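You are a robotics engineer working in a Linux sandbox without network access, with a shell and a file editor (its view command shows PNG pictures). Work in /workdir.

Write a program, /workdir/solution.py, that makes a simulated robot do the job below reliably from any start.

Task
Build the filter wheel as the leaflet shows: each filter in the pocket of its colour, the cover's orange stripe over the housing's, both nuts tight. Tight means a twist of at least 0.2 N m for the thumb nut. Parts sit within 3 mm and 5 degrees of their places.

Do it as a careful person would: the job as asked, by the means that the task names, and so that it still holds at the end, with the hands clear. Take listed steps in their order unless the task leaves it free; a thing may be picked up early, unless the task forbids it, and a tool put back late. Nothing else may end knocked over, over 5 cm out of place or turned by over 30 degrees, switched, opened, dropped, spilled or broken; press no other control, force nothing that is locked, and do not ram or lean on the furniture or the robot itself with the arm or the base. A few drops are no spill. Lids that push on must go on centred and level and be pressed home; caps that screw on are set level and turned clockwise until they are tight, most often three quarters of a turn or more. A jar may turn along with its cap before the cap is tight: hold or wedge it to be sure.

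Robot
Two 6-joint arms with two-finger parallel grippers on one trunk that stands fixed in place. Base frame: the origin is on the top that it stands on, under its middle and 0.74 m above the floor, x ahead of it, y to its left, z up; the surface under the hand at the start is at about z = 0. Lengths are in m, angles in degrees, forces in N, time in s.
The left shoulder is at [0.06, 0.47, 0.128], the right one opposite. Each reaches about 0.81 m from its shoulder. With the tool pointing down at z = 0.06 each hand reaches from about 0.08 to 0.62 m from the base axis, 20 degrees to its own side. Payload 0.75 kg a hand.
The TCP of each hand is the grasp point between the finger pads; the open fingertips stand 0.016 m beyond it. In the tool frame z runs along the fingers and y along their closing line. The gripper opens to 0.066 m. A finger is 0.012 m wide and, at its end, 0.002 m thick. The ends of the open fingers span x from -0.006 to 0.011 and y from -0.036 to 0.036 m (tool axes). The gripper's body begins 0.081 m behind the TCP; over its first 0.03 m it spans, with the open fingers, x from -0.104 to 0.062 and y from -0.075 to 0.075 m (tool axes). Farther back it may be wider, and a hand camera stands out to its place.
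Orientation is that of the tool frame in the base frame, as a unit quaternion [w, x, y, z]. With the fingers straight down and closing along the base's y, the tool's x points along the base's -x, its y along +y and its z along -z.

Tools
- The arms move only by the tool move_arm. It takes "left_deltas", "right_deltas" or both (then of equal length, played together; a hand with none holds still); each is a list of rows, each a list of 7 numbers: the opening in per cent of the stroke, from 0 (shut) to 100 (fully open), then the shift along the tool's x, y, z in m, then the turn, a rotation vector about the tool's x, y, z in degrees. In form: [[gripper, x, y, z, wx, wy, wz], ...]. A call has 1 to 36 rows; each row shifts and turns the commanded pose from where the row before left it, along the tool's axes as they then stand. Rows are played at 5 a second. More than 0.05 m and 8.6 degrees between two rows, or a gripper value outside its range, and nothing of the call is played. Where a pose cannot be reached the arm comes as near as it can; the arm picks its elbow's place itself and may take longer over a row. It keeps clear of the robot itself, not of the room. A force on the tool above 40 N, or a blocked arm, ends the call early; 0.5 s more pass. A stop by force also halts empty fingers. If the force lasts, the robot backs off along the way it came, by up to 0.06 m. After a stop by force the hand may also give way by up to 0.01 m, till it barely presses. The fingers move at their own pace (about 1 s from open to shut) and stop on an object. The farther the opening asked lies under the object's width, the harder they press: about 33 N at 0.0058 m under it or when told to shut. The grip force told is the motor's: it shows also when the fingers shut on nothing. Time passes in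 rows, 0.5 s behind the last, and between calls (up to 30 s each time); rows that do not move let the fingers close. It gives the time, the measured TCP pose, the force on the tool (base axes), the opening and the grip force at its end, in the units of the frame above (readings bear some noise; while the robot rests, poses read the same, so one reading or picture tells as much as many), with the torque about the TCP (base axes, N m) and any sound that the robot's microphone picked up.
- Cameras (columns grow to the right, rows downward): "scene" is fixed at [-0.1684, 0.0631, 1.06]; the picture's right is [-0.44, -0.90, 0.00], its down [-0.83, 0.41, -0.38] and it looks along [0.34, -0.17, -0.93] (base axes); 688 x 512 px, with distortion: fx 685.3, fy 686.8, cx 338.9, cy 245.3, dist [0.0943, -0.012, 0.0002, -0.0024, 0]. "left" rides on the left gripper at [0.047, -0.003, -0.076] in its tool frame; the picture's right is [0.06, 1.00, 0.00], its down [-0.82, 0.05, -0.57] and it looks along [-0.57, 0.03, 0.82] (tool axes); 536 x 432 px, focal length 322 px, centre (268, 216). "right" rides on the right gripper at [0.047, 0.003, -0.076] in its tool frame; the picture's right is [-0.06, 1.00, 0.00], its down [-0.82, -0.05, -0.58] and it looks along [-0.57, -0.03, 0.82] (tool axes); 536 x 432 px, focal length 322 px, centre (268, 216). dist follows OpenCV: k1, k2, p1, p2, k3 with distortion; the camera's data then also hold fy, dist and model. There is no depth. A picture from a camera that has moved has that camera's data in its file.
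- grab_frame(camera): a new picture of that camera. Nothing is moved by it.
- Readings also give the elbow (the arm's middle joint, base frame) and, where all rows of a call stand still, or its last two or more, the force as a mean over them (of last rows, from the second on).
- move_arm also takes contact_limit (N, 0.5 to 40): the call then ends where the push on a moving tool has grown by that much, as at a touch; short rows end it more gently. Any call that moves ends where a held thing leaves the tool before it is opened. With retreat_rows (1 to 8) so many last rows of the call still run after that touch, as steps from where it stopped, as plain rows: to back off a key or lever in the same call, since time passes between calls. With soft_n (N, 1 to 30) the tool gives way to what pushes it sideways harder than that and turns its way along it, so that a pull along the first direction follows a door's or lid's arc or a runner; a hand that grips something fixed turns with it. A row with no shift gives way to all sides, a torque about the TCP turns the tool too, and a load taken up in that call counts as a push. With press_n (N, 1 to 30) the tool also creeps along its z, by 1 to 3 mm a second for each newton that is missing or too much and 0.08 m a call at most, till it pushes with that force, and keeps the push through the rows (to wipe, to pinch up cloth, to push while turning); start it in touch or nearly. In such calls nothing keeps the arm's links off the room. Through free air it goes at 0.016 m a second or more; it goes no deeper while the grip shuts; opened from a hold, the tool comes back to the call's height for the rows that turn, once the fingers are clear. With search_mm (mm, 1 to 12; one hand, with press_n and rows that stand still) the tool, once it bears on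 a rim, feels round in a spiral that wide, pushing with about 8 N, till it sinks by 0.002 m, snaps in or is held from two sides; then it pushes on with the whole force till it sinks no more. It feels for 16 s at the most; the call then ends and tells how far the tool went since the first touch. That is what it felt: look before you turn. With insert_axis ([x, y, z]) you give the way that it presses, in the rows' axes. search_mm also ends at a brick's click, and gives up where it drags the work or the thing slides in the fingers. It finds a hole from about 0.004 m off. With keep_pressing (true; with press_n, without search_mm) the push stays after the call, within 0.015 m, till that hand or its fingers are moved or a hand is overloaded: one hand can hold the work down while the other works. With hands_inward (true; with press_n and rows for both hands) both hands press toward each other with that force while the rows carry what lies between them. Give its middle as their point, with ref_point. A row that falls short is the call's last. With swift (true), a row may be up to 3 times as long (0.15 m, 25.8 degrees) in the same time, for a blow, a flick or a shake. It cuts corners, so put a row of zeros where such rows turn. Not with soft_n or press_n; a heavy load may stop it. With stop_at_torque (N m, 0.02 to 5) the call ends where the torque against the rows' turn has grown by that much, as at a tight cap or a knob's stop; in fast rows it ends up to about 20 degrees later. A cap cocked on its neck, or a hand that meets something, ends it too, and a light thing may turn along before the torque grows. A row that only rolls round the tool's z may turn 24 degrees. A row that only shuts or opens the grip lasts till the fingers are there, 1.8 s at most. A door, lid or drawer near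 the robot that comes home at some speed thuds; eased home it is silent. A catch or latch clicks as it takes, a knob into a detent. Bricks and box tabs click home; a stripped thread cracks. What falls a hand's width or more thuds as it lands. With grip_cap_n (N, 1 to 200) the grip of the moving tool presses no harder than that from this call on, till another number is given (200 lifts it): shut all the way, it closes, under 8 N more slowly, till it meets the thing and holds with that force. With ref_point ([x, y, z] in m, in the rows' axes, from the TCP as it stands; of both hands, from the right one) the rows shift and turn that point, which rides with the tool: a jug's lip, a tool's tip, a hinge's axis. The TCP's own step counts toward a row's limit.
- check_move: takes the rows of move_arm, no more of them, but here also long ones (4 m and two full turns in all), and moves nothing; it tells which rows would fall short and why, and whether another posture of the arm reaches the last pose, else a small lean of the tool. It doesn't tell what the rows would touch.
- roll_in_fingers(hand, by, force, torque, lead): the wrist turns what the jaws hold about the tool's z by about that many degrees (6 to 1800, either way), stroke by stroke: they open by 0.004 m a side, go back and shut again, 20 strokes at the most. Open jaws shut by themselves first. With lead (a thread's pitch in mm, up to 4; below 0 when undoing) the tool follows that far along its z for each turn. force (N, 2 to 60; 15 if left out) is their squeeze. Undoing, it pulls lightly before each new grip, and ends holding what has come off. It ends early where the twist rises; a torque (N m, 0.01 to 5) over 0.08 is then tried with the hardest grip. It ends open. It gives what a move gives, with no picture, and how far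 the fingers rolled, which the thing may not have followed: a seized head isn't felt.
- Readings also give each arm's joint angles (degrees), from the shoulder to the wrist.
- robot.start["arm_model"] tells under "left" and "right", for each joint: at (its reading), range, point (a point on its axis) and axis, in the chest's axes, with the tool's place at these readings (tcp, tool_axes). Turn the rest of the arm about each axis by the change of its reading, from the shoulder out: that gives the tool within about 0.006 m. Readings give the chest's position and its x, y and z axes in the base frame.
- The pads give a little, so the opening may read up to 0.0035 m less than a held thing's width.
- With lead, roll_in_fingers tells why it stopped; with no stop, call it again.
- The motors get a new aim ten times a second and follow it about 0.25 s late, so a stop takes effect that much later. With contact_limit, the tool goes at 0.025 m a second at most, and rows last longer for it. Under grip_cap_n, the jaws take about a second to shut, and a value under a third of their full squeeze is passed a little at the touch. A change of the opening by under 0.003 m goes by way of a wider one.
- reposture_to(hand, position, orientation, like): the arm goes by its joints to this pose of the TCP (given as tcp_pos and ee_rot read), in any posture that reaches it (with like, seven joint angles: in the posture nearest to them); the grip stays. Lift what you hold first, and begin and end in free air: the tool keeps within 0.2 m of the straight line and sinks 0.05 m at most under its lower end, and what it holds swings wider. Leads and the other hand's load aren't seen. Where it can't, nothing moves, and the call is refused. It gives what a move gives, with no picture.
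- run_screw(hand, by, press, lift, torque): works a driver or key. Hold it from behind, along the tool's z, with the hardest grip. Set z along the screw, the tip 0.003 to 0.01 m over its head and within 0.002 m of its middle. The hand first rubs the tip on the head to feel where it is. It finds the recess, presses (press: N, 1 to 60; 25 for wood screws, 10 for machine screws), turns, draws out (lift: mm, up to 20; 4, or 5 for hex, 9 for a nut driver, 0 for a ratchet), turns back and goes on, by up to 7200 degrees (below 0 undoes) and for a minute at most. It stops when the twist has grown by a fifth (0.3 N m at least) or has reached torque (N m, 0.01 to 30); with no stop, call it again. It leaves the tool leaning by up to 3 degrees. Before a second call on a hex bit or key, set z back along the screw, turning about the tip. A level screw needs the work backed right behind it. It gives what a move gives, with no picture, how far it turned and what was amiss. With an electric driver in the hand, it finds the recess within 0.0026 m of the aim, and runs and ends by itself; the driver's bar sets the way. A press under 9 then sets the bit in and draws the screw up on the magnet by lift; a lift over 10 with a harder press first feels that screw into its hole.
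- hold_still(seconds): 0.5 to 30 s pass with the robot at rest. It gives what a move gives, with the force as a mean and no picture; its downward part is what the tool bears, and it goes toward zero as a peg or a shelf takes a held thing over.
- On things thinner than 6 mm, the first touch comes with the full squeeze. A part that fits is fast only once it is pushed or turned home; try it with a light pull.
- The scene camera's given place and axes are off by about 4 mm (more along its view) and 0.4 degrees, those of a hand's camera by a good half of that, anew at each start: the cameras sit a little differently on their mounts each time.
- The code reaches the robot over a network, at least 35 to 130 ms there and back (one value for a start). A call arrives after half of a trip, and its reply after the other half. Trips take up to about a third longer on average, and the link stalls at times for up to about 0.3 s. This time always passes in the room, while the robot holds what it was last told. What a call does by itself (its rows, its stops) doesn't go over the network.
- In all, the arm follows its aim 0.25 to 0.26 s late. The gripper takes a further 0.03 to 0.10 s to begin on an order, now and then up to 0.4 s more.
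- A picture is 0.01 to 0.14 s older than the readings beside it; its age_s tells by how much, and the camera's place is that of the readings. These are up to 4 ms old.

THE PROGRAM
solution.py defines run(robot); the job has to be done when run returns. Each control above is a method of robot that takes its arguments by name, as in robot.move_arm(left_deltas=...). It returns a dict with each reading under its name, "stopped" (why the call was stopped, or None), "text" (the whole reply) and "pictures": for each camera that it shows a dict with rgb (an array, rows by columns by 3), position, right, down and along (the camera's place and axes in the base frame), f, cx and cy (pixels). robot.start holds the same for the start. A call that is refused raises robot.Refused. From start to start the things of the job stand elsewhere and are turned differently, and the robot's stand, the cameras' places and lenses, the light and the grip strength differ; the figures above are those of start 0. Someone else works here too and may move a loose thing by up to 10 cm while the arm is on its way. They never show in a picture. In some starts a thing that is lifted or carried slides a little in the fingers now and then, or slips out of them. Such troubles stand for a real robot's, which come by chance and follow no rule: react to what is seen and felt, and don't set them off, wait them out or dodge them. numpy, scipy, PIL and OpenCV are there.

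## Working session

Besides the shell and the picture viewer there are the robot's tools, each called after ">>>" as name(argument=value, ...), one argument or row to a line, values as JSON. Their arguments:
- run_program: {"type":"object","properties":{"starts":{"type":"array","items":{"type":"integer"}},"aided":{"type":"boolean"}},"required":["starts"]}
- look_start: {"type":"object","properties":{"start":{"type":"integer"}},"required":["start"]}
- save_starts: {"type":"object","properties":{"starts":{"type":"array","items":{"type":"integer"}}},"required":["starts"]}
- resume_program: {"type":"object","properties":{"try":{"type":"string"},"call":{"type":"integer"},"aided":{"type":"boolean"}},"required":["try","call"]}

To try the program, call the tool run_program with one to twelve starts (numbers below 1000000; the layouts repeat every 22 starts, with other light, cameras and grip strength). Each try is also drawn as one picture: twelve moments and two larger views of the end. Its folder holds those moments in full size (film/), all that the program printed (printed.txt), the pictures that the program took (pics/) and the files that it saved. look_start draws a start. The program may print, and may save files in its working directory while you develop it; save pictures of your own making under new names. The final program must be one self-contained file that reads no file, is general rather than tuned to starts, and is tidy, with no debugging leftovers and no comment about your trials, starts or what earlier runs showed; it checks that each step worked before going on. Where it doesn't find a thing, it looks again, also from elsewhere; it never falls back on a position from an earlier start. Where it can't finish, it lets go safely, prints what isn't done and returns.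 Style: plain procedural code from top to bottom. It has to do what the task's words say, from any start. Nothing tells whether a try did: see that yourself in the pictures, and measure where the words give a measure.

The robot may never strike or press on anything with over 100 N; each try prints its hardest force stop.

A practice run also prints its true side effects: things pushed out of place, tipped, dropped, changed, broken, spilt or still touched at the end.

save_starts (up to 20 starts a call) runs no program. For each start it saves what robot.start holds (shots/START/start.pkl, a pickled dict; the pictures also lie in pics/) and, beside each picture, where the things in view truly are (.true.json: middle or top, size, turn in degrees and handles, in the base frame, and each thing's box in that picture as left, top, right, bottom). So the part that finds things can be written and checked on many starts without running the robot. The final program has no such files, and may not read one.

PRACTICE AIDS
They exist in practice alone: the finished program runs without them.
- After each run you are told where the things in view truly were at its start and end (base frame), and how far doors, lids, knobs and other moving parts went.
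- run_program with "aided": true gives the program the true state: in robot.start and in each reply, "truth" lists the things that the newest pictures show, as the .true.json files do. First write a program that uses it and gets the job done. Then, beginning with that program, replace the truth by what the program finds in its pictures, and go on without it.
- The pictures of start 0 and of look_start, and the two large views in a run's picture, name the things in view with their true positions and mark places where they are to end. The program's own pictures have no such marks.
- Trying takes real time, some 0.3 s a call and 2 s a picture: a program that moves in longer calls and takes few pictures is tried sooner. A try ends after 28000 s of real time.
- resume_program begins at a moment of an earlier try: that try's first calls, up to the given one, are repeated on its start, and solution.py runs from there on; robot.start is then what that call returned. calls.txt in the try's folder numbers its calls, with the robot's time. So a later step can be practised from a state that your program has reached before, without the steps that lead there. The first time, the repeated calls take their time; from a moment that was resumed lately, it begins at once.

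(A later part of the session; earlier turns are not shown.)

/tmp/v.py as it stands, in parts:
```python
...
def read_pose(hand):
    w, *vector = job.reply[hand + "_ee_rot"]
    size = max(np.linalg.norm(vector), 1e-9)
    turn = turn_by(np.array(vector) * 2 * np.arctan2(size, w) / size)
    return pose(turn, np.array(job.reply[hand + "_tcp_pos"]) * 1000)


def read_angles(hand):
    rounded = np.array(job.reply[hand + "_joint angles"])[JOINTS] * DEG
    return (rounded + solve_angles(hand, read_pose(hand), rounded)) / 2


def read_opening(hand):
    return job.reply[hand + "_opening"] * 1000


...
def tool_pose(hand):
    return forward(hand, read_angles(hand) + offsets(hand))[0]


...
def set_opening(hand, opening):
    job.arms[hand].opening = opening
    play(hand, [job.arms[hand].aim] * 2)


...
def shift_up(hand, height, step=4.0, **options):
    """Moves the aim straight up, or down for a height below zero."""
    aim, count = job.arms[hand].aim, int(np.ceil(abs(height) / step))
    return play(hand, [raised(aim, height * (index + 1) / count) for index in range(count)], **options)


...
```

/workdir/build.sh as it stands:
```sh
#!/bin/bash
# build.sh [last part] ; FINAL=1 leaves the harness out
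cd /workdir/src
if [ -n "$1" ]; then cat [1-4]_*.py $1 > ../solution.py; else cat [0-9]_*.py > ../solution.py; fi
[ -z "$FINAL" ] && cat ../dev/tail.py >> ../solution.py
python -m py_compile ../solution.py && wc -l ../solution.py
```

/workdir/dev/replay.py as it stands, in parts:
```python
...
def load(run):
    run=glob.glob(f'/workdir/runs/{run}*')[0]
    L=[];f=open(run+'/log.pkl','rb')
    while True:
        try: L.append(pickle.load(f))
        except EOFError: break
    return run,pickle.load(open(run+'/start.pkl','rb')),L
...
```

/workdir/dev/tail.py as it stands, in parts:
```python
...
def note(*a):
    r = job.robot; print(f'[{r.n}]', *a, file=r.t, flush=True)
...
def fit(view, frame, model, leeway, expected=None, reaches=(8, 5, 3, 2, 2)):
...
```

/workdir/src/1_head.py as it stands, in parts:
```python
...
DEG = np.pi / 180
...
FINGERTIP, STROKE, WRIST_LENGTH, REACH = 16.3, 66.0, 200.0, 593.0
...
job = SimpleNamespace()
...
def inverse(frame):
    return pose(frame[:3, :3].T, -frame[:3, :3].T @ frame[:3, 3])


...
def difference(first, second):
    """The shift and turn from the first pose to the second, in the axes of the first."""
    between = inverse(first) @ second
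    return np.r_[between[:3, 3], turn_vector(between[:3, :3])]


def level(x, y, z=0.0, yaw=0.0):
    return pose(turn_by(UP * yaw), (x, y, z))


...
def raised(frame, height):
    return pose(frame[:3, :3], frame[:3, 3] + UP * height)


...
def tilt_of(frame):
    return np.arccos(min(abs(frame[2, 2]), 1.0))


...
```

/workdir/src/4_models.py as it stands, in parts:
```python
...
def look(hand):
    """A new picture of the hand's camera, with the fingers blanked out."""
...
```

View /workdir/view/a.png

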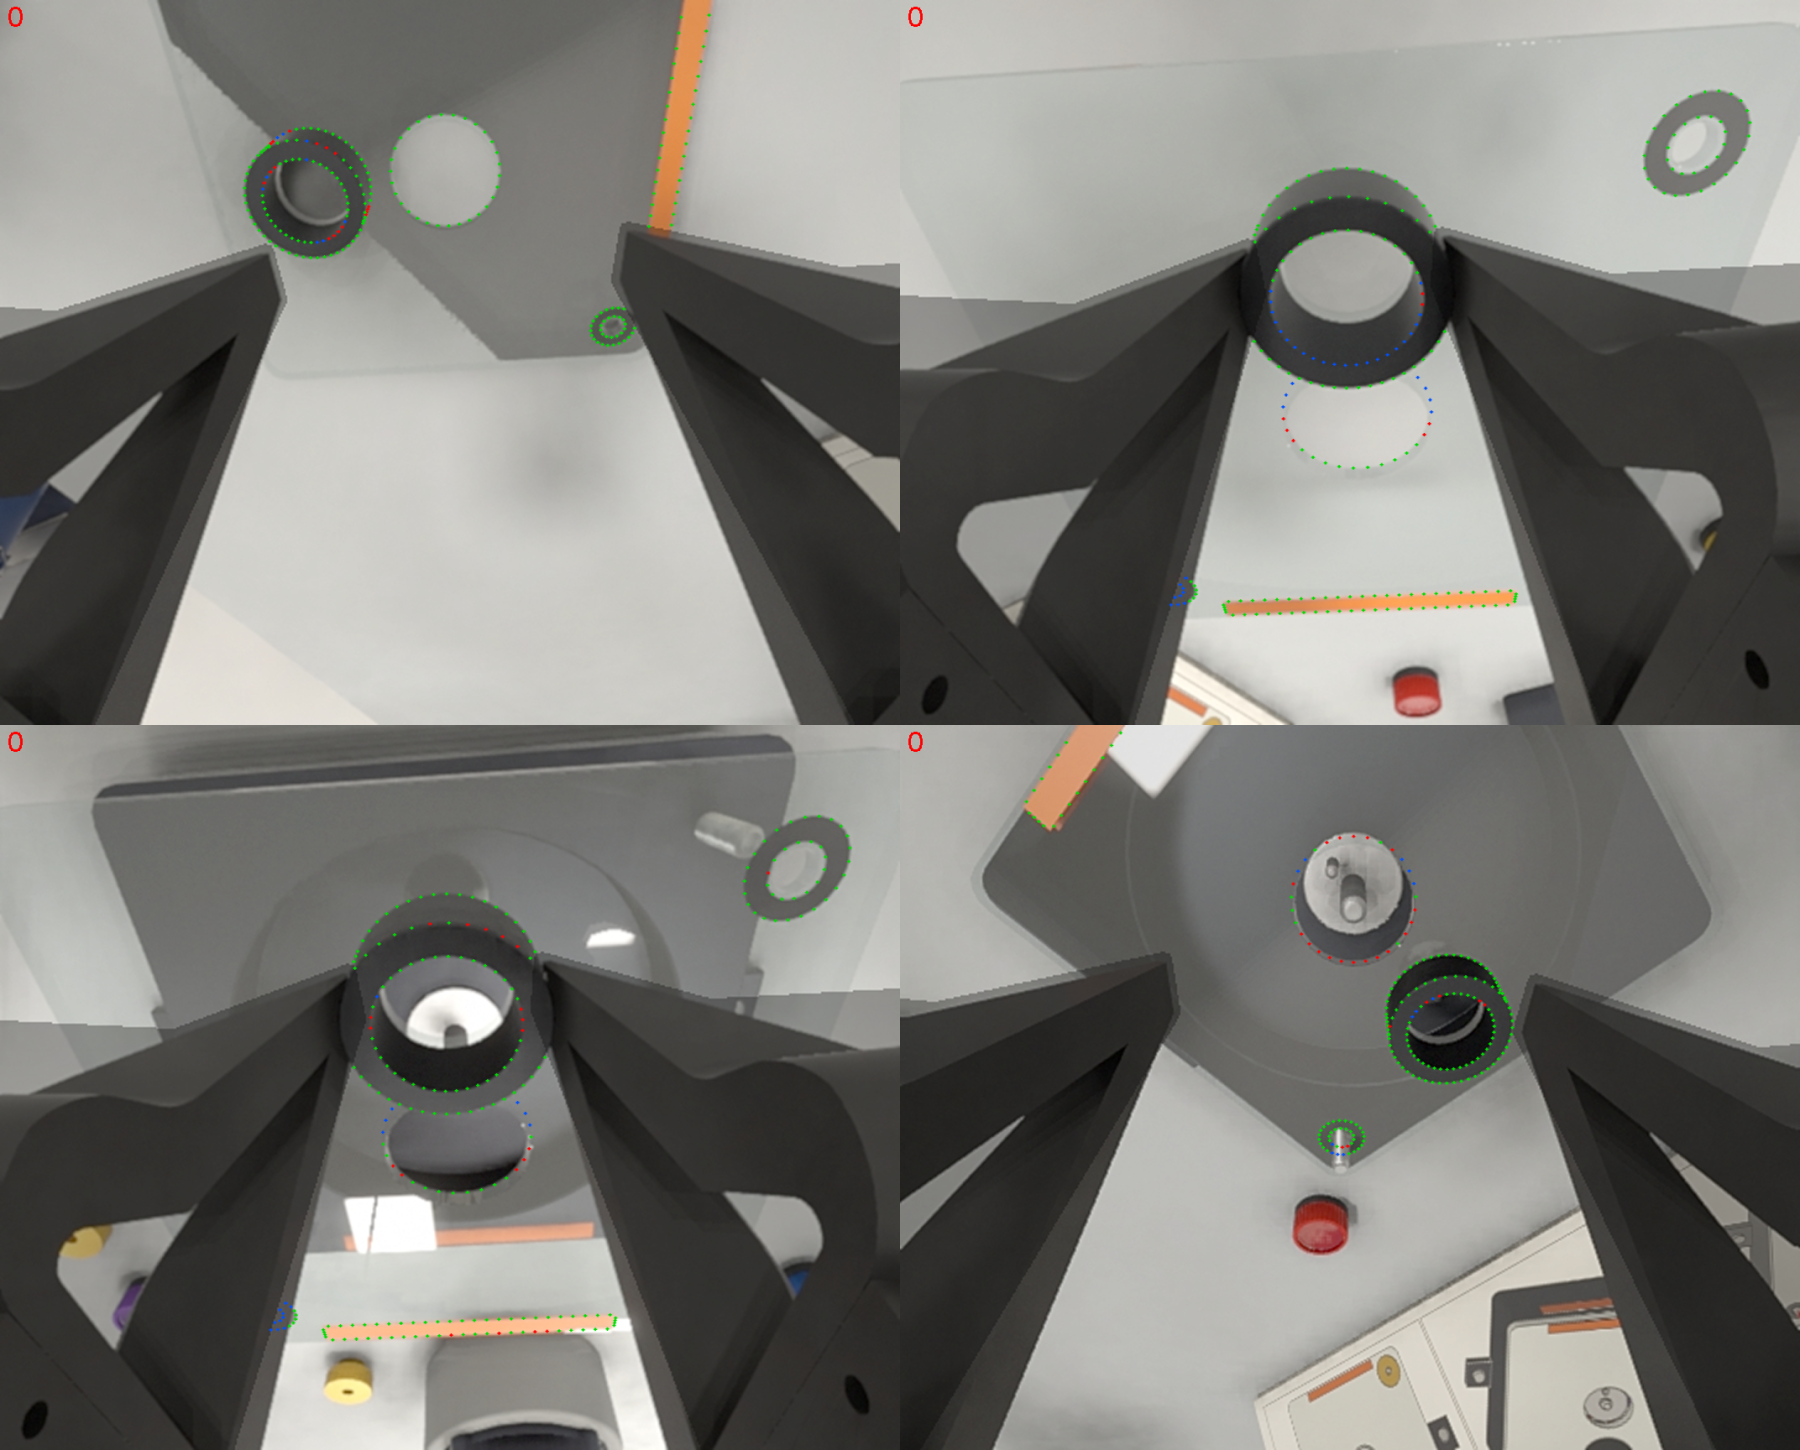

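View /workdir/view/b.png

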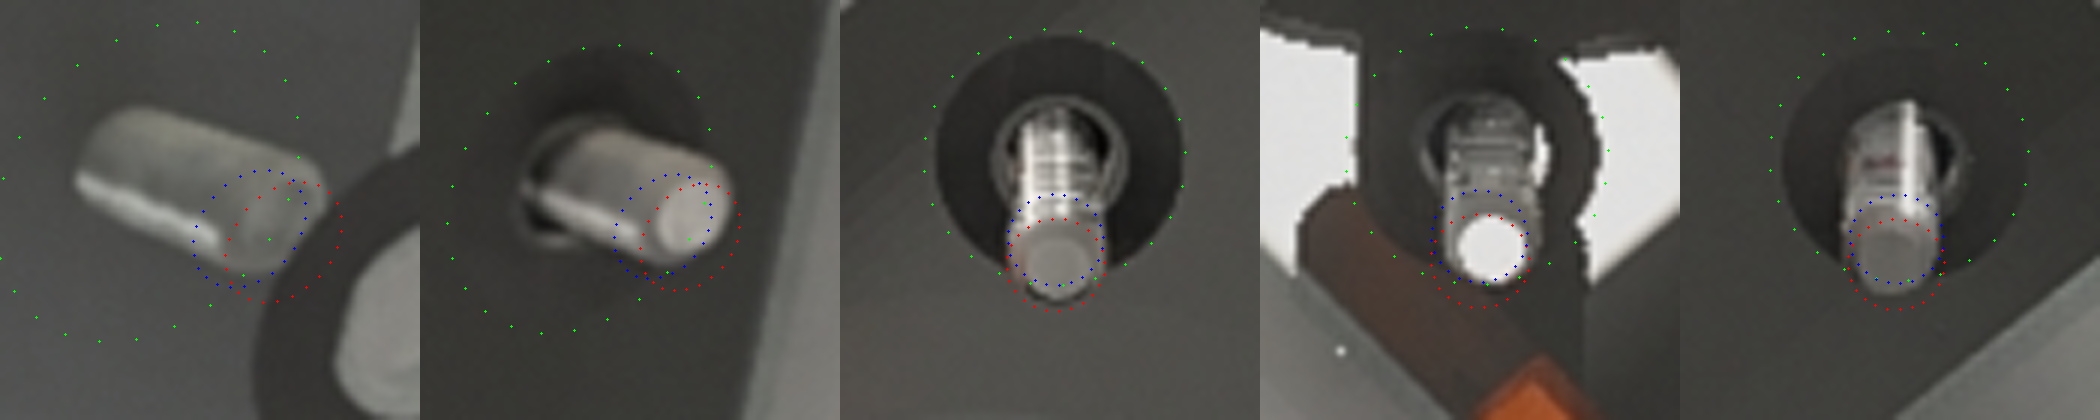

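```bash
cd /workdir; cp src/x_exp.py src/x_base.py; cat >> src/x_exp.py <<'E'
    def st(tag,pic=False):
        d=difference(seat,tool_pose(hand)@held);note(tag,job.reply['clock'],d[:3],d[3:]/DEG,job.reply[hand+'_force'],job.reply[hand+'_torque'],'op',read_opening(hand),'aim dz',(job.arms[hand].aim-read_pose(hand))[2,3].round(1))
        if pic:
            v=look(hand);f=fit(v,tool_pose(hand)@held,nut_outline,(2,3,2,2));d=difference(seat,f.pose);note('   seen',d[:3],d[3:]/DEG,f.share)
    for k in range(6):
        shift_up(hand,-3,1);st('down',k in(2,5))
    for k in range(4):
        job.reply=robot.roll_in_fingers(hand=hand,by=360 if k==0 else 1800,force=15,torque=.3,lead=1.0);job.arms[hand].aim=read_pose(hand)
        st('rolled',True)
        if job.reply['stopped']: break
    job.arms[hand].opening=40
    shift_up(hand,50,10)
    v=look(hand);f=fit(v,raised(seat,-16),nut_outline,(2,5,2,2));d=difference(seat,f.pose);note('   seen',d[:3],d[3:]/DEG,f.share)
E
./build.sh x_exp.py; echo "012 89" > dev/resume.txt
```

```text
822 ../solution.py
```

>>> resume_program(
  try="012_start0",
  call=89,
  aided=true,
)

```text
start 0: the program ran to its end; ended at 361 s after 16 calls; force stops 0; side effects: none; picture: runs/013_start0/film.png
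truly, at the start (base frame, m): filter disc middle [0.29, 0.213, 0.012], turned -83.0 degrees; red filter middle [0.338, -0.104, 0.009], turned 142.0 degrees; yellow filter middle [0.156, -0.155, 0.009], turned 135.0 degrees; green filter middle [0.092, 0.298, 0.009], turned -122.0 degrees; blue filter middle [0.073, -0.139, 0.009], turned 7.0 degrees; purple filter middle [0.087, 0.173, 0.009], turned 139.0 degrees; clear cover middle [0.263, -0.341, 0.011], turned 157.0 degrees; thumb nut middle [0.015, 0.09, 0.008], turned -22.0 degrees; thumb nut middle [0.145, 0.182, 0.008], turned -180.0 degrees; leaflet middle [0.523, -0.057, 0.133], turned -85.0 degrees
truly, at the end (base frame, m): filter disc middle [0.29, 0.213, 0.012], turned -83.0 degrees; red filter middle [0.338, -0.104, 0.009], turned 142.0 degrees; yellow filter middle [0.156, -0.155, 0.009], turned 135.0 degrees; green filter middle [0.092, 0.298, 0.009], turned -122.0 degrees; blue filter middle [0.073, -0.139, 0.009], turned 7.0 degrees; purple filter middle [0.087, 0.173, 0.009], turned 139.0 degrees; clear cover middle [0.225, 0.02, 0.043], turned -90.0 degrees; thumb nut middle [0.015, 0.09, 0.008], turned -22.0 degrees; thumb nut middle [0.165, 0.08, 0.05], turned -28.0 degrees; leaflet middle [0.523, -0.057, 0.133], turned -85.0 degrees
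calls 105 clock 361.4 cpu 6.1
```

```bash
cd /workdir; sed -n '/hover/,$p' $(ls -d runs/* | tail -1)/trace.txt | grep -v "  fit" | sed 's/; the commanded pose now.*//; s/ sd \[.*//' | cut -c1-400
```

```text
[89] hover
[90] down 201.8 [-0.28  0.31  3.43] [ 0.14 -0.06  0.01] [1.7, -0.6, 4.0] [0.28, 0.02, -0.06] op 24.8 aim dz -0.1
[91] down 202.9 [-0.22 -0.02  0.94] [ 0.14 -0.06  0.01] [0.7, -2.0, 3.6] [0.29, 0.02, -0.01] op 24.8 aim dz -0.5
[92] down 204.1 [-0.11 -0.41 -1.32] [-0.03 -0.12  0.07] [1.1, -1.6, 5.3] [0.25, 0.12, 0.08] op 24.8 aim dz -1.1
[93]    seen [-0.7   0.41 -1.79] [ 1.   -0.42  0.07] 0.9620253164556962
[94] down 205.5 [-0.05 -0.33 -4.64] [-0.03 -0.12  0.07] [2.1, -1.7, 4.4] [0.24, 0.06, 0.03] op 24.8 aim dz -1.0
[95] down 206.7 [ 0.07 -0.36 -7.56] [-0.08 -0.14  0.07] [1.1, -2.9, 3.8] [0.25, 0.07, 0.0] op 24.8 aim dz -1.0
[96] down 207.8 [ 0.58 -0.44 -9.83] [-0.15 -0.17  0.12] [1.5, -3.7, 7.9] [0.17, 0.16, -0.05] op 24.8 aim dz -1.8
[97]    seen [  0.13   0.04 -10.7 ] [ 0.17 -0.06  0.12] 0.9753086419753086
[98]    > roll_in_fingers None | clock: 244.6 / fingers rolled: 360.0 / strokes: 5
[98] rolled 244.6 [ -1.48   1.16 -10.07] [ -0.19  -2.11 173.43] [-1.2, -1.2, -0.2] [-0.04, -0.08, -0.02] op 39.1 aim dz 0.0
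[99]    seen [ -0.01  -0.4  -11.66] [  0.59   1.07 173.44] 0.9203539823008849
[100]    > roll_in_fingers None | clock: 310.6 / fingers rolled: 165.0 / strokes: 3
[100] rolled 310.6 [  0.11   0.77 -18.93] [   2.      1.63 -173.07] [0.1, -0.3, 2.1] [0.03, 0.11, 0.03] op 65.9 aim dz 0.0
[101]    seen [  0.49  -0.51 -11.72] [   0.     -0.83 -173.09] 0.8584070796460177
[102]    > roll_in_fingers the grip shut on nothing | clock: 359.7 / fingers rolled: 0.0 / strokes: 0 / stopped: the grip shut on nothing
[102] rolled 359.7 [ -1.74   0.84 -21.52] [  2.47   0.32 -42.27] [0.2, -0.4, 2.1] [0.29, 0.24, 0.01] op 27.799999999999997 aim dz 0.0
[103]    seen [ -1.44   2.96 -15.49] [  1.93   2.45 -42.29] 0.14736842105263157
[105]    seen [  0.72  -0.05 -11.93] [-1.26 -0.58  0.  ] 0.9203539823008849
```

```bash
cd /workdir; python - <<'E'
import sys;sys.path.insert(0,'/workdir/dev')
from replay import *
run,start,L=load('013')
for i in (95,97,99,101): print(i+1,L[i][0],'\n'.join(l for l in L[i][2]['text'].split('\n') if not l.startswith(('right','chest'))),'\n',[k for k in L[i][2] if not k.startswith(('left_','right_'))])
E
python dev/replay.py 013 93 97 99 101 103 105
```

```text
96 move_arm clock: 207.8
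left_tcp_pos: [0.1679, 0.0826, 0.0673]
left_ee_rot: [0.006, 0.392, 0.92, 0.018]
left_force: [1.5, -3.7, 7.9]
left_torque: [0.17, 0.16, -0.05]
left_opening: 0.0248
left_finger_force: 33.1
left_joint angles: [75.3, 15.6, 0.0, 101.0, -1.9, 64.7, 29.9]
left_elbow: [0.0954, 0.3378, 0.4009]
left joints allow a turn about the tool's z of: [200.0, -140.0] 
 ['stopped', 'text', 'clock', "left joints allow a turn about the tool's z of", 'chest position', 'chest axes', 'truth', 'pictures']
98 roll_in_fingers clock: 244.6
left_tcp_pos: [0.1677, 0.0825, 0.0666]
left_ee_rot: [-0.02, 0.895, -0.445, -0.004]
left_force: [-1.2, -1.2, -0.2]
left_mean force: [0.04, -2.23, 0.16]
left_torque: [-0.04, -0.08, -0.02]
left_opening: 0.0391
left_finger_force: 0.1
left_joint angles: [75.1, 16.1, 0.0, 100.2, -1.3, 65.6, -157.2]
left_elbow: [0.0972, 0.3332, 0.4011]
fingers rolled: 360.0
strokes: 5 
 ['stopped', 'text', 'clock', 'chest position', 'chest axes', 'fingers rolled', 'strokes', 'truth', 'pictures']
100 roll_in_fingers clock: 310.6
left_tcp_pos: [0.1689, 0.0822, 0.0581]
left_ee_rot: [-0.021, 0.941, -0.337, 0.009]
left_force: [0.1, -0.3, 2.1]
left_mean force: [0.81, -2.04, 3.3]
left_torque: [0.03, 0.11, 0.03]
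left_opening: 0.0659
left_finger_force: 0.0
left_joint angles: [75.4, 16.6, 0.0, 101.4, -2.5, 63.3, -142.9]
left_elbow: [0.0942, 0.331, 0.3968]
fingers rolled: 165.0
strokes: 3 
 ['stopped', 'text', 'clock', 'chest position', 'chest axes', 'fingers rolled', 'strokes', 'truth', 'pictures']
102 roll_in_fingers clock: 359.7
left_tcp_pos: [0.1662, 0.0833, 0.0557]
left_ee_rot: [-0.01, 0.698, 0.715, 0.036]
left_force: [0.2, -0.4, 2.1]
left_mean force: [-0.27, -1.3, 2.43]
left_torque: [0.29, 0.24, 0.01]
left_opening: 0.0278
left_finger_force: 15.8
left_joint angles: [76.1, 17.5, 0.0, 100.6, -3.3, 65.1, -11.0]
left_elbow: [0.0969, 0.3254, 0.3952]
fingers rolled: 0.0
strokes: 0
stopped: the grip shut on nothing 
 ['stopped', 'text', 'clock', 'chest position', 'chest axes', 'fingers rolled', 'strokes', 'truth', 'pictures']
calls 105 clock 361.4 cpu 6.2
```

View /workdir/view/a.png

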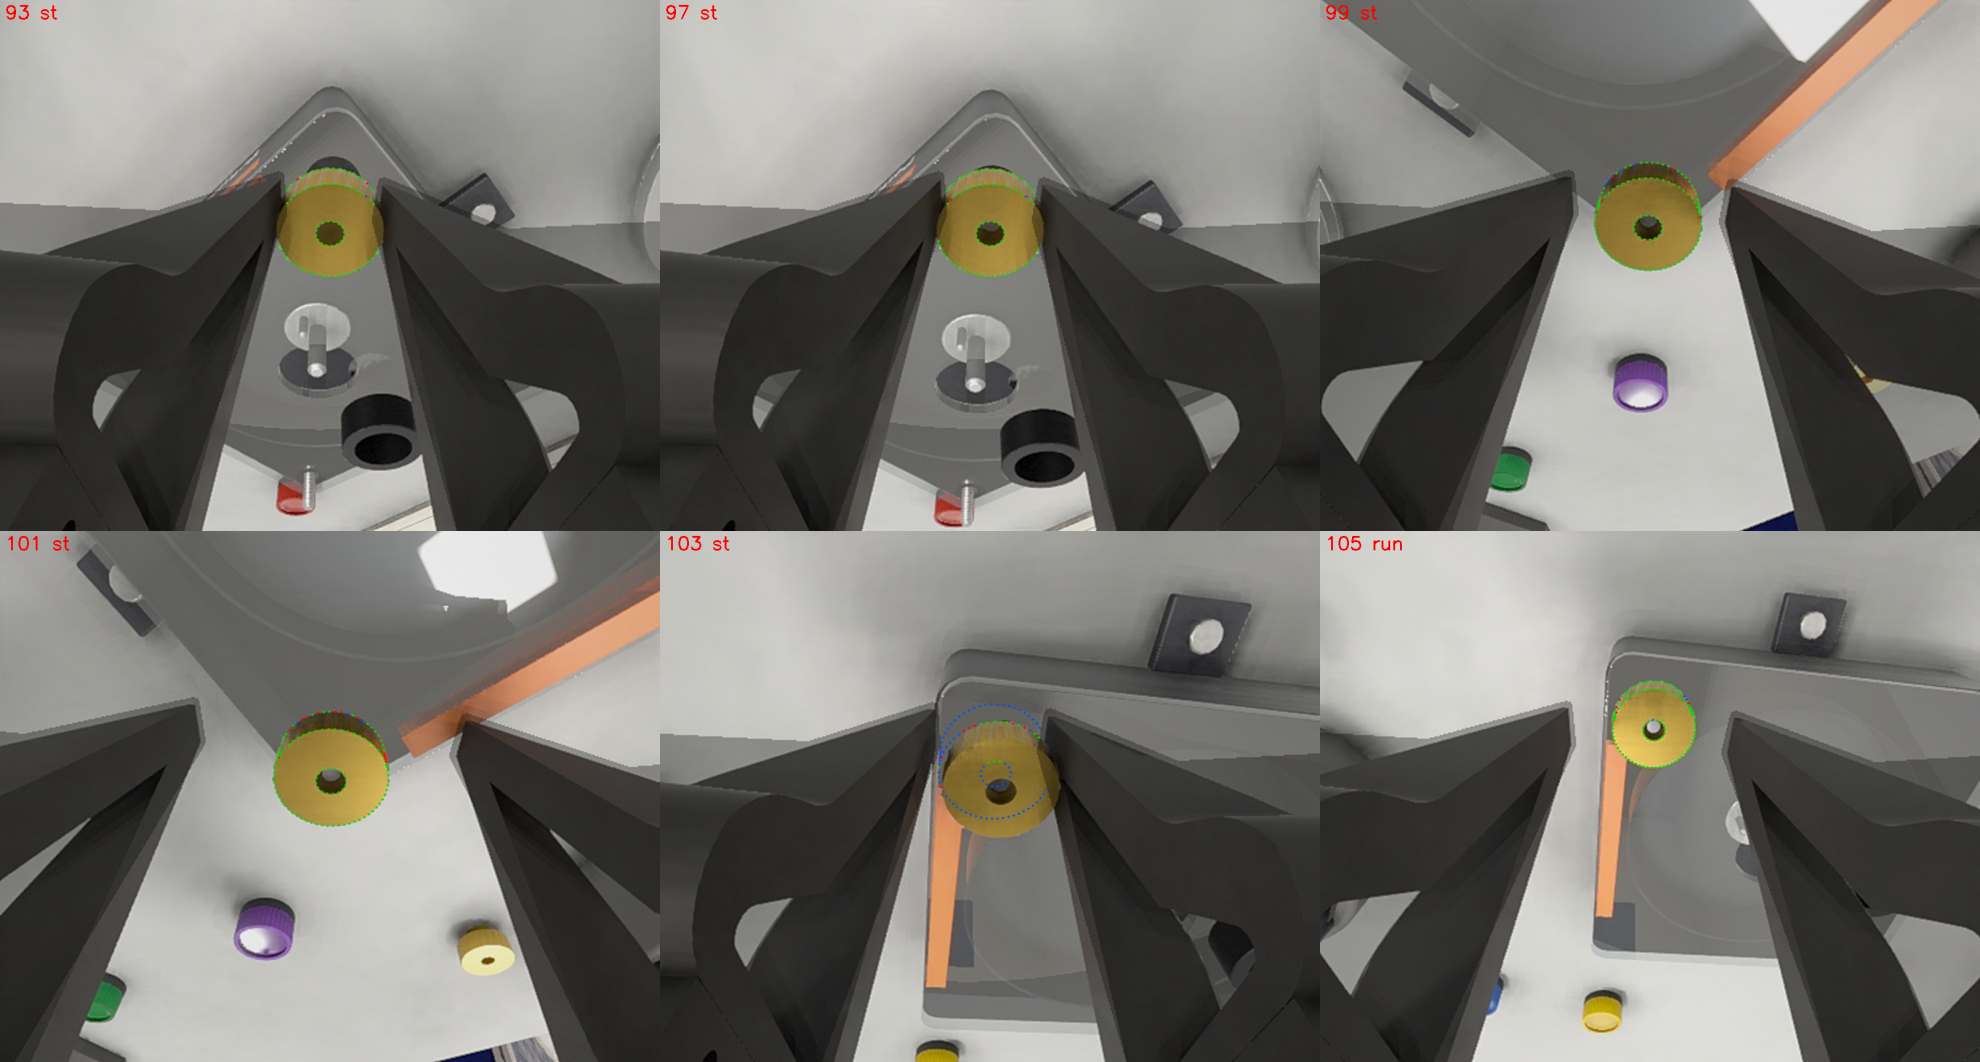

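View /workdir/runs/013_start0/film.png

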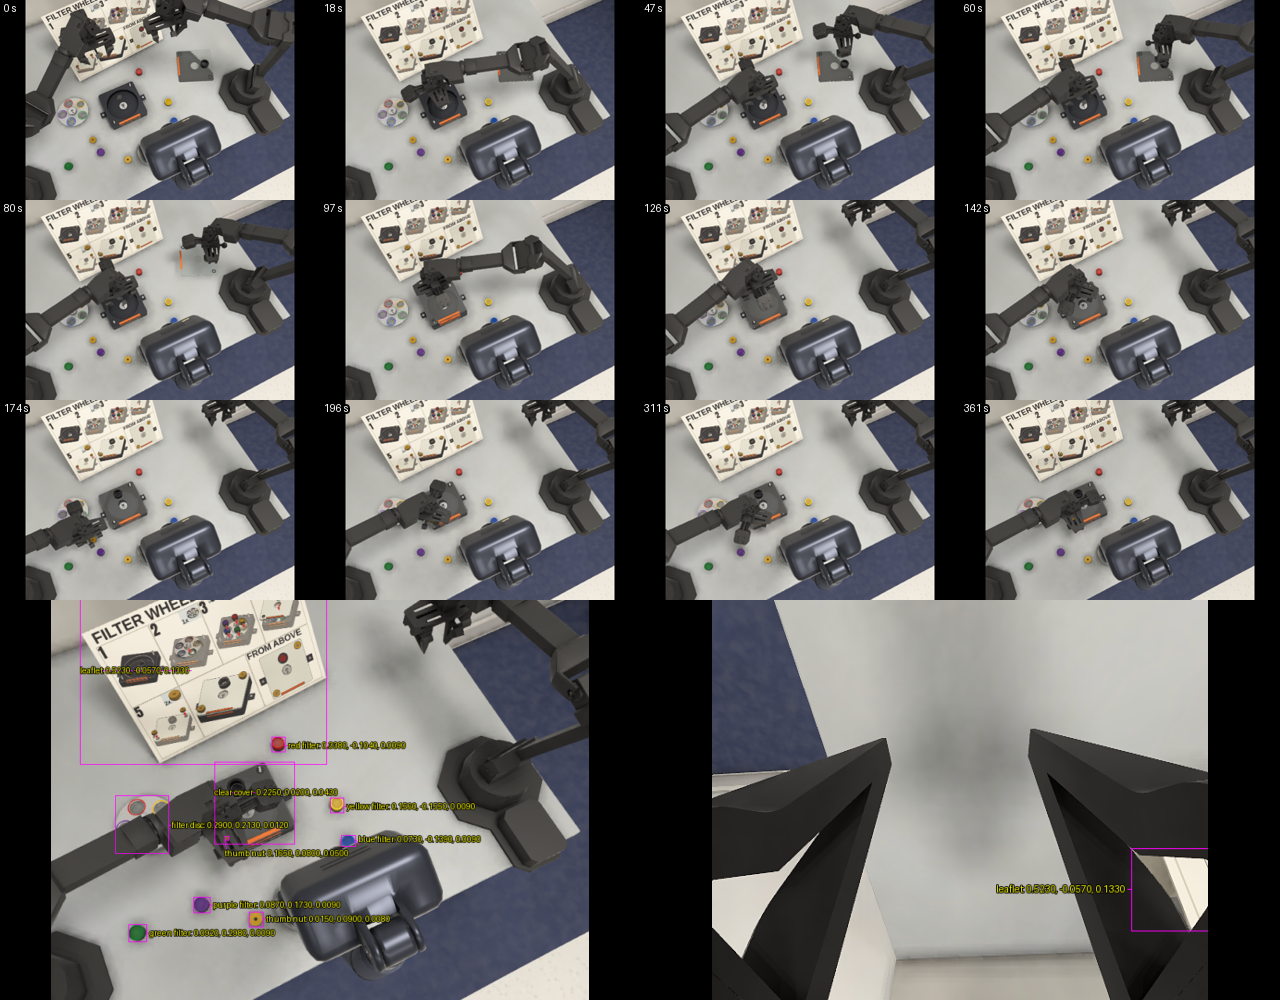

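```bash
cd /workdir; cp src/x_base.py src/x_exp.py; cat >> src/x_exp.py <<'E'
    arm=job.arms[hand]
    def st(tag,pic=False):
        d=difference(seat,tool_pose(hand)@held);note(tag,job.reply['clock'],d[:3],f'tilt {tilt_of(tool_pose(hand))/DEG:.1f} q6 {read_angles(hand)[5]/DEG:.1f} lag {difference(read_pose(hand),arm.aim)[5]/DEG:.1f}',job.reply[hand+'_force'],job.reply[hand+'_torque'],'op',round(read_opening(hand),1),'aim dz',(job.arms[hand].aim-read_pose(hand))[2,3].round(1))
        if pic:
            v=look(hand);f=fit(v,tool_pose(hand)@held,nut_outline,(2,3,2,2));d=difference(seat,f.pose);note('   seen',d[:3],round(f.share,2),'in tool',(inverse(tool_pose(hand))@f.pose)[:3,3])
    def roll(deg,step,lead=0,**kw):
        n=int(np.ceil(abs(deg)/step));row=[100*arm.opening/STROKE,0,0,lead*deg/360/n/1000,0,0,deg/n]
        job.reply=robot.move_arm(**{hand+'_deltas':[row]*n},**kw)
        arm.aim=arm.aim@level(0,0,lead*deg/360,deg*DEG)
        if job.reply['stopped']: arm.aim=arm.aim@level(0,0,0,difference(arm.aim,read_pose(hand))[5])
    shift_up(hand,-18,3);st('down',True)
    for k in range(9):
        set_opening(hand,36);st('opened')
        roll(read_angles(hand)[5]/DEG-150,20);st('back',True)
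        set_opening(hand,0);st('shut')
        for j in range(2):
            roll(150,10,1.0,stop_at_torque=.15);st('turn')
            if job.reply['stopped']: break
        if job.reply['stopped']: break
    for j in range(8):
        roll(4,2);st('more')
    set_opening(hand,36);st('opened',True)
    shift_up(hand,50,10)
    v=look(hand);f=fit(v,raised(seat,-16),nut_outline,(2,5,2,2));d=difference(seat,f.pose);note('   seen',d[:3],d[3:]/DEG,f.share)
E
./build.sh x_exp.py
```

```text
833 ../solution.py
```

>>> resume_program(
  try="012_start0",
  call=89,
  aided=true,
)

```text
start 0: the program ran to its end; ended at 327 s after 61 calls; force stops 0; side effects: none; picture: runs/014_start0/film.png
truly, at the start (base frame, m): filter disc middle [0.29, 0.213, 0.012], turned -83.0 degrees; red filter middle [0.338, -0.104, 0.009], turned 142.0 degrees; yellow filter middle [0.156, -0.155, 0.009], turned 135.0 degrees; green filter middle [0.092, 0.298, 0.009], turned -122.0 degrees; blue filter middle [0.073, -0.139, 0.009], turned 7.0 degrees; purple filter middle [0.087, 0.173, 0.009], turned 139.0 degrees; clear cover middle [0.263, -0.341, 0.011], turned 157.0 degrees; thumb nut middle [0.015, 0.09, 0.008], turned -22.0 degrees; thumb nut middle [0.145, 0.182, 0.008], turned -180.0 degrees; leaflet middle [0.523, -0.057, 0.133], turned -85.0 degrees
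truly, at the end (base frame, m): filter disc middle [0.29, 0.213, 0.012], turned -83.0 degrees; red filter middle [0.338, -0.104, 0.009], turned 142.0 degrees; yellow filter middle [0.156, -0.155, 0.009], turned 135.0 degrees; green filter middle [0.092, 0.298, 0.009], turned -122.0 degrees; blue filter middle [0.073, -0.139, 0.009], turned 7.0 degrees; purple filter middle [0.087, 0.173, 0.009], turned 139.0 degrees; clear cover middle [0.225, 0.021, 0.043], turned -90.0 degrees; thumb nut middle [0.015, 0.09, 0.008], turned -22.0 degrees; thumb nut middle [0.165, 0.08, 0.045], turned 108.0 degrees; leaflet middle [0.523, -0.057, 0.133], turned -85.0 degrees
calls 150 clock 327.0 cpu 6.6
```

```bash
cd /workdir; sed -n '/hover/,$p' $(ls -d runs/* | tail -1)/trace.txt | grep -v "  fit" | sed 's/; the commanded pose now.*//; s/ sd \[.*//' | cut -c1-300
```

```text
[89] hover
[90] down 202.2 [ 0.53 -0.39 -9.78] tilt 0.7 q6 29.9 lag 0.0 [1.6, -3.9, 6.6] [0.19, 0.13, -0.01] op 24.9 aim dz -1.9
[91]    seen [  0.05   0.09 -10.6 ] 0.96 in tool [-0.55 -0.05 21.55]
[92] opened 203.9 [ 1.03 -0.25 -9.78] tilt 0.7 q6 30.0 lag 0.1 [-0.9, -1.2, -0.5] [-0.07, -0.09, -0.04] op 35.6 aim dz -1.9
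[93] back 205.7 [ -1.6    1.83 -11.96] tilt 0.7 q6 149.5 lag -0.5 [0.3, -2.5, 3.7] [0.22, 0.11, 0.03] op 35.6 aim dz 0.6
[94]    seen [  0.15  -0.44 -10.51] 0.9 in tool [ 0.48 -2.33 19.27]
[95] shut 207.1 [  0.86   1.82 -12.39] tilt 0.7 q6 149.7 lag -0.1 [3.3, -5.7, 4.6] [0.21, 0.08, 0.01] op 24.6 aim dz 1.0
[96] turn 211.5 [  0.87  -2.27 -12.61] tilt 0.5 q6 -0.0 lag 0.3 [-0.1, 0.9, -0.5] [-0.36, -0.19, -0.01] op 24.3 aim dz 0.8
[97] turn 215.1 [ -0.84   1.3  -13.  ] tilt 0.5 q6 -149.6 lag 0.7 [0.8, -0.2, -0.4] [-0.5, 0.04, 0.03] op 24.3 aim dz 0.7
[98] opened 216.2 [ -2.21   2.74 -13.1 ] tilt 0.8 q6 -150.1 lag 0.1 [0.6, 0.7, 1.3] [0.1, 0.04, -0.03] op 36.5 aim dz 0.9
[99] back 220.0 [ -2.47   2.48 -13.7 ] tilt 0.8 q6 149.5 lag -0.6 [0.7, -2.9, 1.6] [0.13, 0.09, 0.02] op 36.5 aim dz 1.4
[100]    seen [ -0.14  -0.5  -11.6 ] 0.92 in tool [ 0.99 -3.09 18.6 ]
[101] shut 221.3 [  1.1    2.68 -13.6 ] tilt 0.7 q6 149.7 lag -0.0 [1.9, -2.9, 3.6] [0.16, 0.03, 0.02] op 24.4 aim dz 1.2
[102] turn 225.2 [  1.1   -3.05 -13.91] tilt 0.5 q6 0.3 lag 0.5 [4.2, -9.2, -0.9] [0.17, -0.12, 0.02] op 24.7 aim dz 1.1
[103] turn 228.8 [ -1.71   1.85 -14.04] tilt 0.8 q6 -149.5 lag 0.5 [2.7, -7.6, 3.0] [-0.07, 0.01, 0.09] op 24.7 aim dz 0.9
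[104] opened 230.4 [ -2.21   2.01 -14.03] tilt 0.8 q6 -149.6 lag 0.4 [0.6, -1.8, 1.3] [0.25, 0.14, 0.05] op 35.5 aim dz 0.9
[105] back 233.9 [ -1.59   2.99 -14.4 ] tilt 0.9 q6 149.2 lag -0.4 [0.2, 0.5, -0.2] [-0.26, -0.11, -0.03] op 35.5 aim dz 1.2
[106]    seen [ -0.08  -0.14 -12.35] 0.94 in tool [ 1.34 -2.33 18.63]
[107] shut 235.2 [  1.32   3.57 -14.4 ] tilt 0.9 q6 149.5 lag 0.2 [1.5, 0.0, 1.3] [-0.09, -0.05, 0.0] op 24.7 aim dz 1.2
[108] turn 240.0 [  1.16  -3.73 -14.34] tilt 0.5 q6 0.4 lag 1.0 [2.9, -2.9, -0.1] [-0.44, 0.13, 0.1] op 24.7 aim dz 0.9
[109] turn 243.6 [ -1.92   2.51 -15.02] tilt 0.9 q6 -149.7 lag 0.7 [1.0, -4.2, 1.2] [-0.29, -0.09, 0.04] op 24.7 aim dz 0.9
[110] opened 244.7 [ -2.36   2.47 -15.02] tilt 0.9 q6 -149.8 lag 0.5 [0.3, -0.9, -0.5] [-0.23, -0.01, 0.01] op 35.5 aim dz 0.9
[111] back 248.3 [ -2.3    2.92 -15.11] tilt 1.0 q6 149.0 lag -0.6 [0.5, -3.4, 1.9] [0.29, 0.01, 0.0] op 35.5 aim dz 1.1
[112]    seen [  0.15  -0.39 -13.1 ] 0.9 in tool [ 1.24 -3.29 18.68]
[113] shut 249.6 [  1.55   3.94 -15.16] tilt 1.1 q6 149.4 lag 0.2 [-0.2, 4.4, -0.3] [-0.28, -0.09, -0.01] op 24.5 aim dz 1.2
[114] turn 254.7 [  1.39  -4.09 -15.51] tilt 0.6 q6 0.3 lag 0.9 [2.6, -8.4, -0.1] [-0.17, 0.08, 0.08] op 24.4 aim dz 1.0
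[115] turn 258.5 [ -2.47   2.89 -15.82] tilt 1.1 q6 -150.2 lag 0.3 [0.2, -2.9, 2.9] [0.12, -0.13, -0.01] op 24.4 aim dz 1.0
[116] opened 260.5 [ -3.23   2.72 -15.81] tilt 1.0 q6 -150.6 lag -0.1 [0.0, -2.4, 1.0] [0.23, -0.01, -0.01] op 35.5 aim dz 1.0
[117] back 264.2 [ -1.7    3.79 -16.45] tilt 1.2 q6 150.1 lag -0.1 [0.5, 0.8, -0.9] [-0.26, 0.01, 0.04] op 35.5 aim dz 1.8
[118]    seen [  0.29  -0.36 -14.  ] 0.94 in tool [ 2.22 -3.02 18.21]
[119] shut 265.5 [  1.27   4.25 -16.39] tilt 1.1 q6 150.1 lag 0.4 [1.4, -1.3, 0.8] [0.04, -0.15, 0.0] op 24.9 aim dz 1.7
[120] turn 271.1 [  1.37  -4.14 -16.41] tilt 0.4 q6 0.6 lag 0.7 [3.6, -10.9, -0.9] [-0.2, -0.13, 0.02] op 24.6 aim dz 1.2
[121] turn 274.6 [ -2.49   2.71 -16.58] tilt 1.1 q6 -149.3 lag 0.4 [-0.1, 0.1, 0.5] [-0.32, -0.15, 0.0] op 24.6 aim dz 0.9
[122] opened 275.8 [ -2.98   2.61 -16.53] tilt 1.1 q6 -149.8 lag 0.1 [2.0, -7.0, 2.0] [0.17, -0.01, 0.01] op 35.5 aim dz 0.8
[123] back 279.4 [ -2.1    3.44 -16.9 ] tilt 1.2 q6 149.6 lag -0.5 [0.6, -1.1, -1.0] [-0.3, -0.09, -0.03] op 35.5 aim dz 1.1
[124]    seen [  0.08  -0.34 -14.81] 0.9 in tool [ 1.78 -3.14 18.57]
[125] shut 280.6 [  1.13   4.   -16.95] tilt 1.1 q6 149.7 lag 0.3 [3.2, -5.3, 0.0] [0.21, -0.07, -0.04] op 24.3 aim dz 1.2
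[126] turn 285.8 [  1.51  -4.03 -16.94] tilt 0.6 q6 0.4 lag 0.6 [3.0, -10.2, -1.7] [-0.27, -0.21, -0.05] op 24.3 aim dz 1.0
[127] turn 289.4 [ -2.52   2.41 -17.01] tilt 1.1 q6 -149.8 lag 0.4 [-0.3, -3.2, 0.3] [-0.06, -0.27, -0.04] op 24.3 aim dz 0.7
[128] opened 290.5 [ -2.85   2.68 -17.23] tilt 1.2 q6 -150.3 lag -0.1 [0.7, -3.7, -1.0] [-0.1, -0.12, 0.01] op 35.7 aim dz 0.7
[129] back 294.3 [ -2.39   2.91 -17.23] tilt 1.2 q6 149.8 lag -0.3 [1.3, -4.7, -1.1] [-0.01, -0.07, -0.07] op 35.7 aim dz 0.7
[130]    seen [ -0.27  -0.52 -15.63] 0.93 in tool [ 1.5  -2.97 19.06]
[131] shut 295.6 [  1.23   4.33 -17.4 ] tilt 1.3 q6 150.5 lag 0.6 [1.8, -4.3, 0.4] [0.16, -0.08, 0.01] op 24.3 aim dz 0.6
[132] turn 300.7 [  1.46  -4.03 -16.99] tilt 0.6 q6 0.7 lag 0.6 [3.7, -11.3, -2.4] [-0.21, -0.13, -0.03] op 24.3 aim dz 0.3
[133] turn 304.7 [ -2.41   2.74 -17.28] tilt 1.2 q6 -149.2 lag 0.5 [2.0, -3.0, -0.4] [-0.4, -0.05, 0.04] op 24.3 aim dz -0.0
[134] opened 305.8 [ -3.07   2.77 -17.38] tilt 1.2 q6 -149.6 lag 0.1 [1.5, -7.6, 0.0] [0.0, -0.09, -0.05] op 35.6 aim dz 0.2
[135] back 309.4 [ -2.29   3.74 -17.59] tilt 1.3 q6 149.5 lag -0.4 [1.1, -5.3, -1.1] [-0.07, -0.04, -0.04] op 35.6 aim dz 0.2
[136]    seen [  0.06  -0.2  -16.57] 0.84 in tool [ 1.92 -3.34 19.62]
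[137] shut 310.7 [  1.28   3.73 -17.61] tilt 1.1 q6 149.8 lag 0.3 [3.6, -7.4, 0.8] [0.27, 0.05, 0.03] op 24.5 aim dz 0.2
[138]    > move_arm stopped in row 14 (left hand): the torque grew by the amount asked; the commanded pose is now the measured one | clock: 316.3 / stopped in row 14 (left hand): the torque grew by the amount asked; the commanded pose is now the measured one
[138] turn 316.3 [  1.87  -2.84 -17.83] tilt 0.2 q6 18.5 lag 0.0 [0.5, -2.2, 0.8] [-0.04, -0.08, -0.3] op 24.9 aim dz -0.1
[139] more 317.2 [  1.85  -2.82 -17.84] tilt 0.2 q6 18.3 lag 3.8 [-1.8, 2.5, 1.1] [-0.3, -0.19, 0.31] op 24.9 aim dz -0.1
[140] more 318.2 [  1.51  -2.73 -17.84] tilt 0.1 q6 14.8 lag 4.5 [-2.2, 2.5, -0.4] [-0.32, -0.16, 0.36] op 24.9 aim dz -0.1
[141] more 319.4 [  1.31  -2.72 -17.61] tilt 0.2 q6 10.9 lag 4.5 [-0.7, -1.2, 2.2] [0.24, 0.03, 0.4] op 25.0 aim dz -0.1
[142] more 320.3 [  1.23  -2.99 -17.61] tilt 0.2 q6 7.0 lag 4.5 [-0.6, -1.3, -0.1] [0.05, 0.18, 0.44] op 24.9 aim dz -0.1
[143] more 321.3 [  1.14  -3.14 -17.6 ] tilt 0.1 q6 2.5 lag 4.1 [-1.0, 2.2, 0.0] [-0.25, 0.0, 0.36] op 24.9 aim dz -0.1
[144] more 322.2 [  0.64  -3.2  -17.61] tilt 0.1 q6 -2.3 lag 3.3 [-1.6, -3.1, 3.6] [0.26, 0.1, 0.23] op 24.9 aim dz -0.1
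[145] more 323.2 [  0.52  -3.26 -17.56] tilt 0.2 q6 -6.0 lag 3.3 [-0.2, -0.4, -0.9] [-0.03, 0.09, 0.29] op 24.6 aim dz -0.2
[146] more 324.2 [  0.39  -3.32 -17.56] tilt 0.1 q6 -9.8 lag 3.7 [-1.6, 2.7, 0.0] [-0.17, 0.14, 0.29] op 24.5 aim dz -0.2
[147] opened 325.3 [  1.7   -3.01 -17.52] tilt 0.4 q6 -11.4 lag 1.9 [-0.2, 1.7, -0.2] [-0.12, 0.03, 0.01] op 35.5 aim dz -0.3
[148]    seen [  0.25  -0.31 -16.47] 0.88 in tool [ 1.57 -1.29 19.68]
[150]    seen [  0.64   0.38 -15.8 ] [-0.92 -0.19 -0.01] 0.9107142857142857
```

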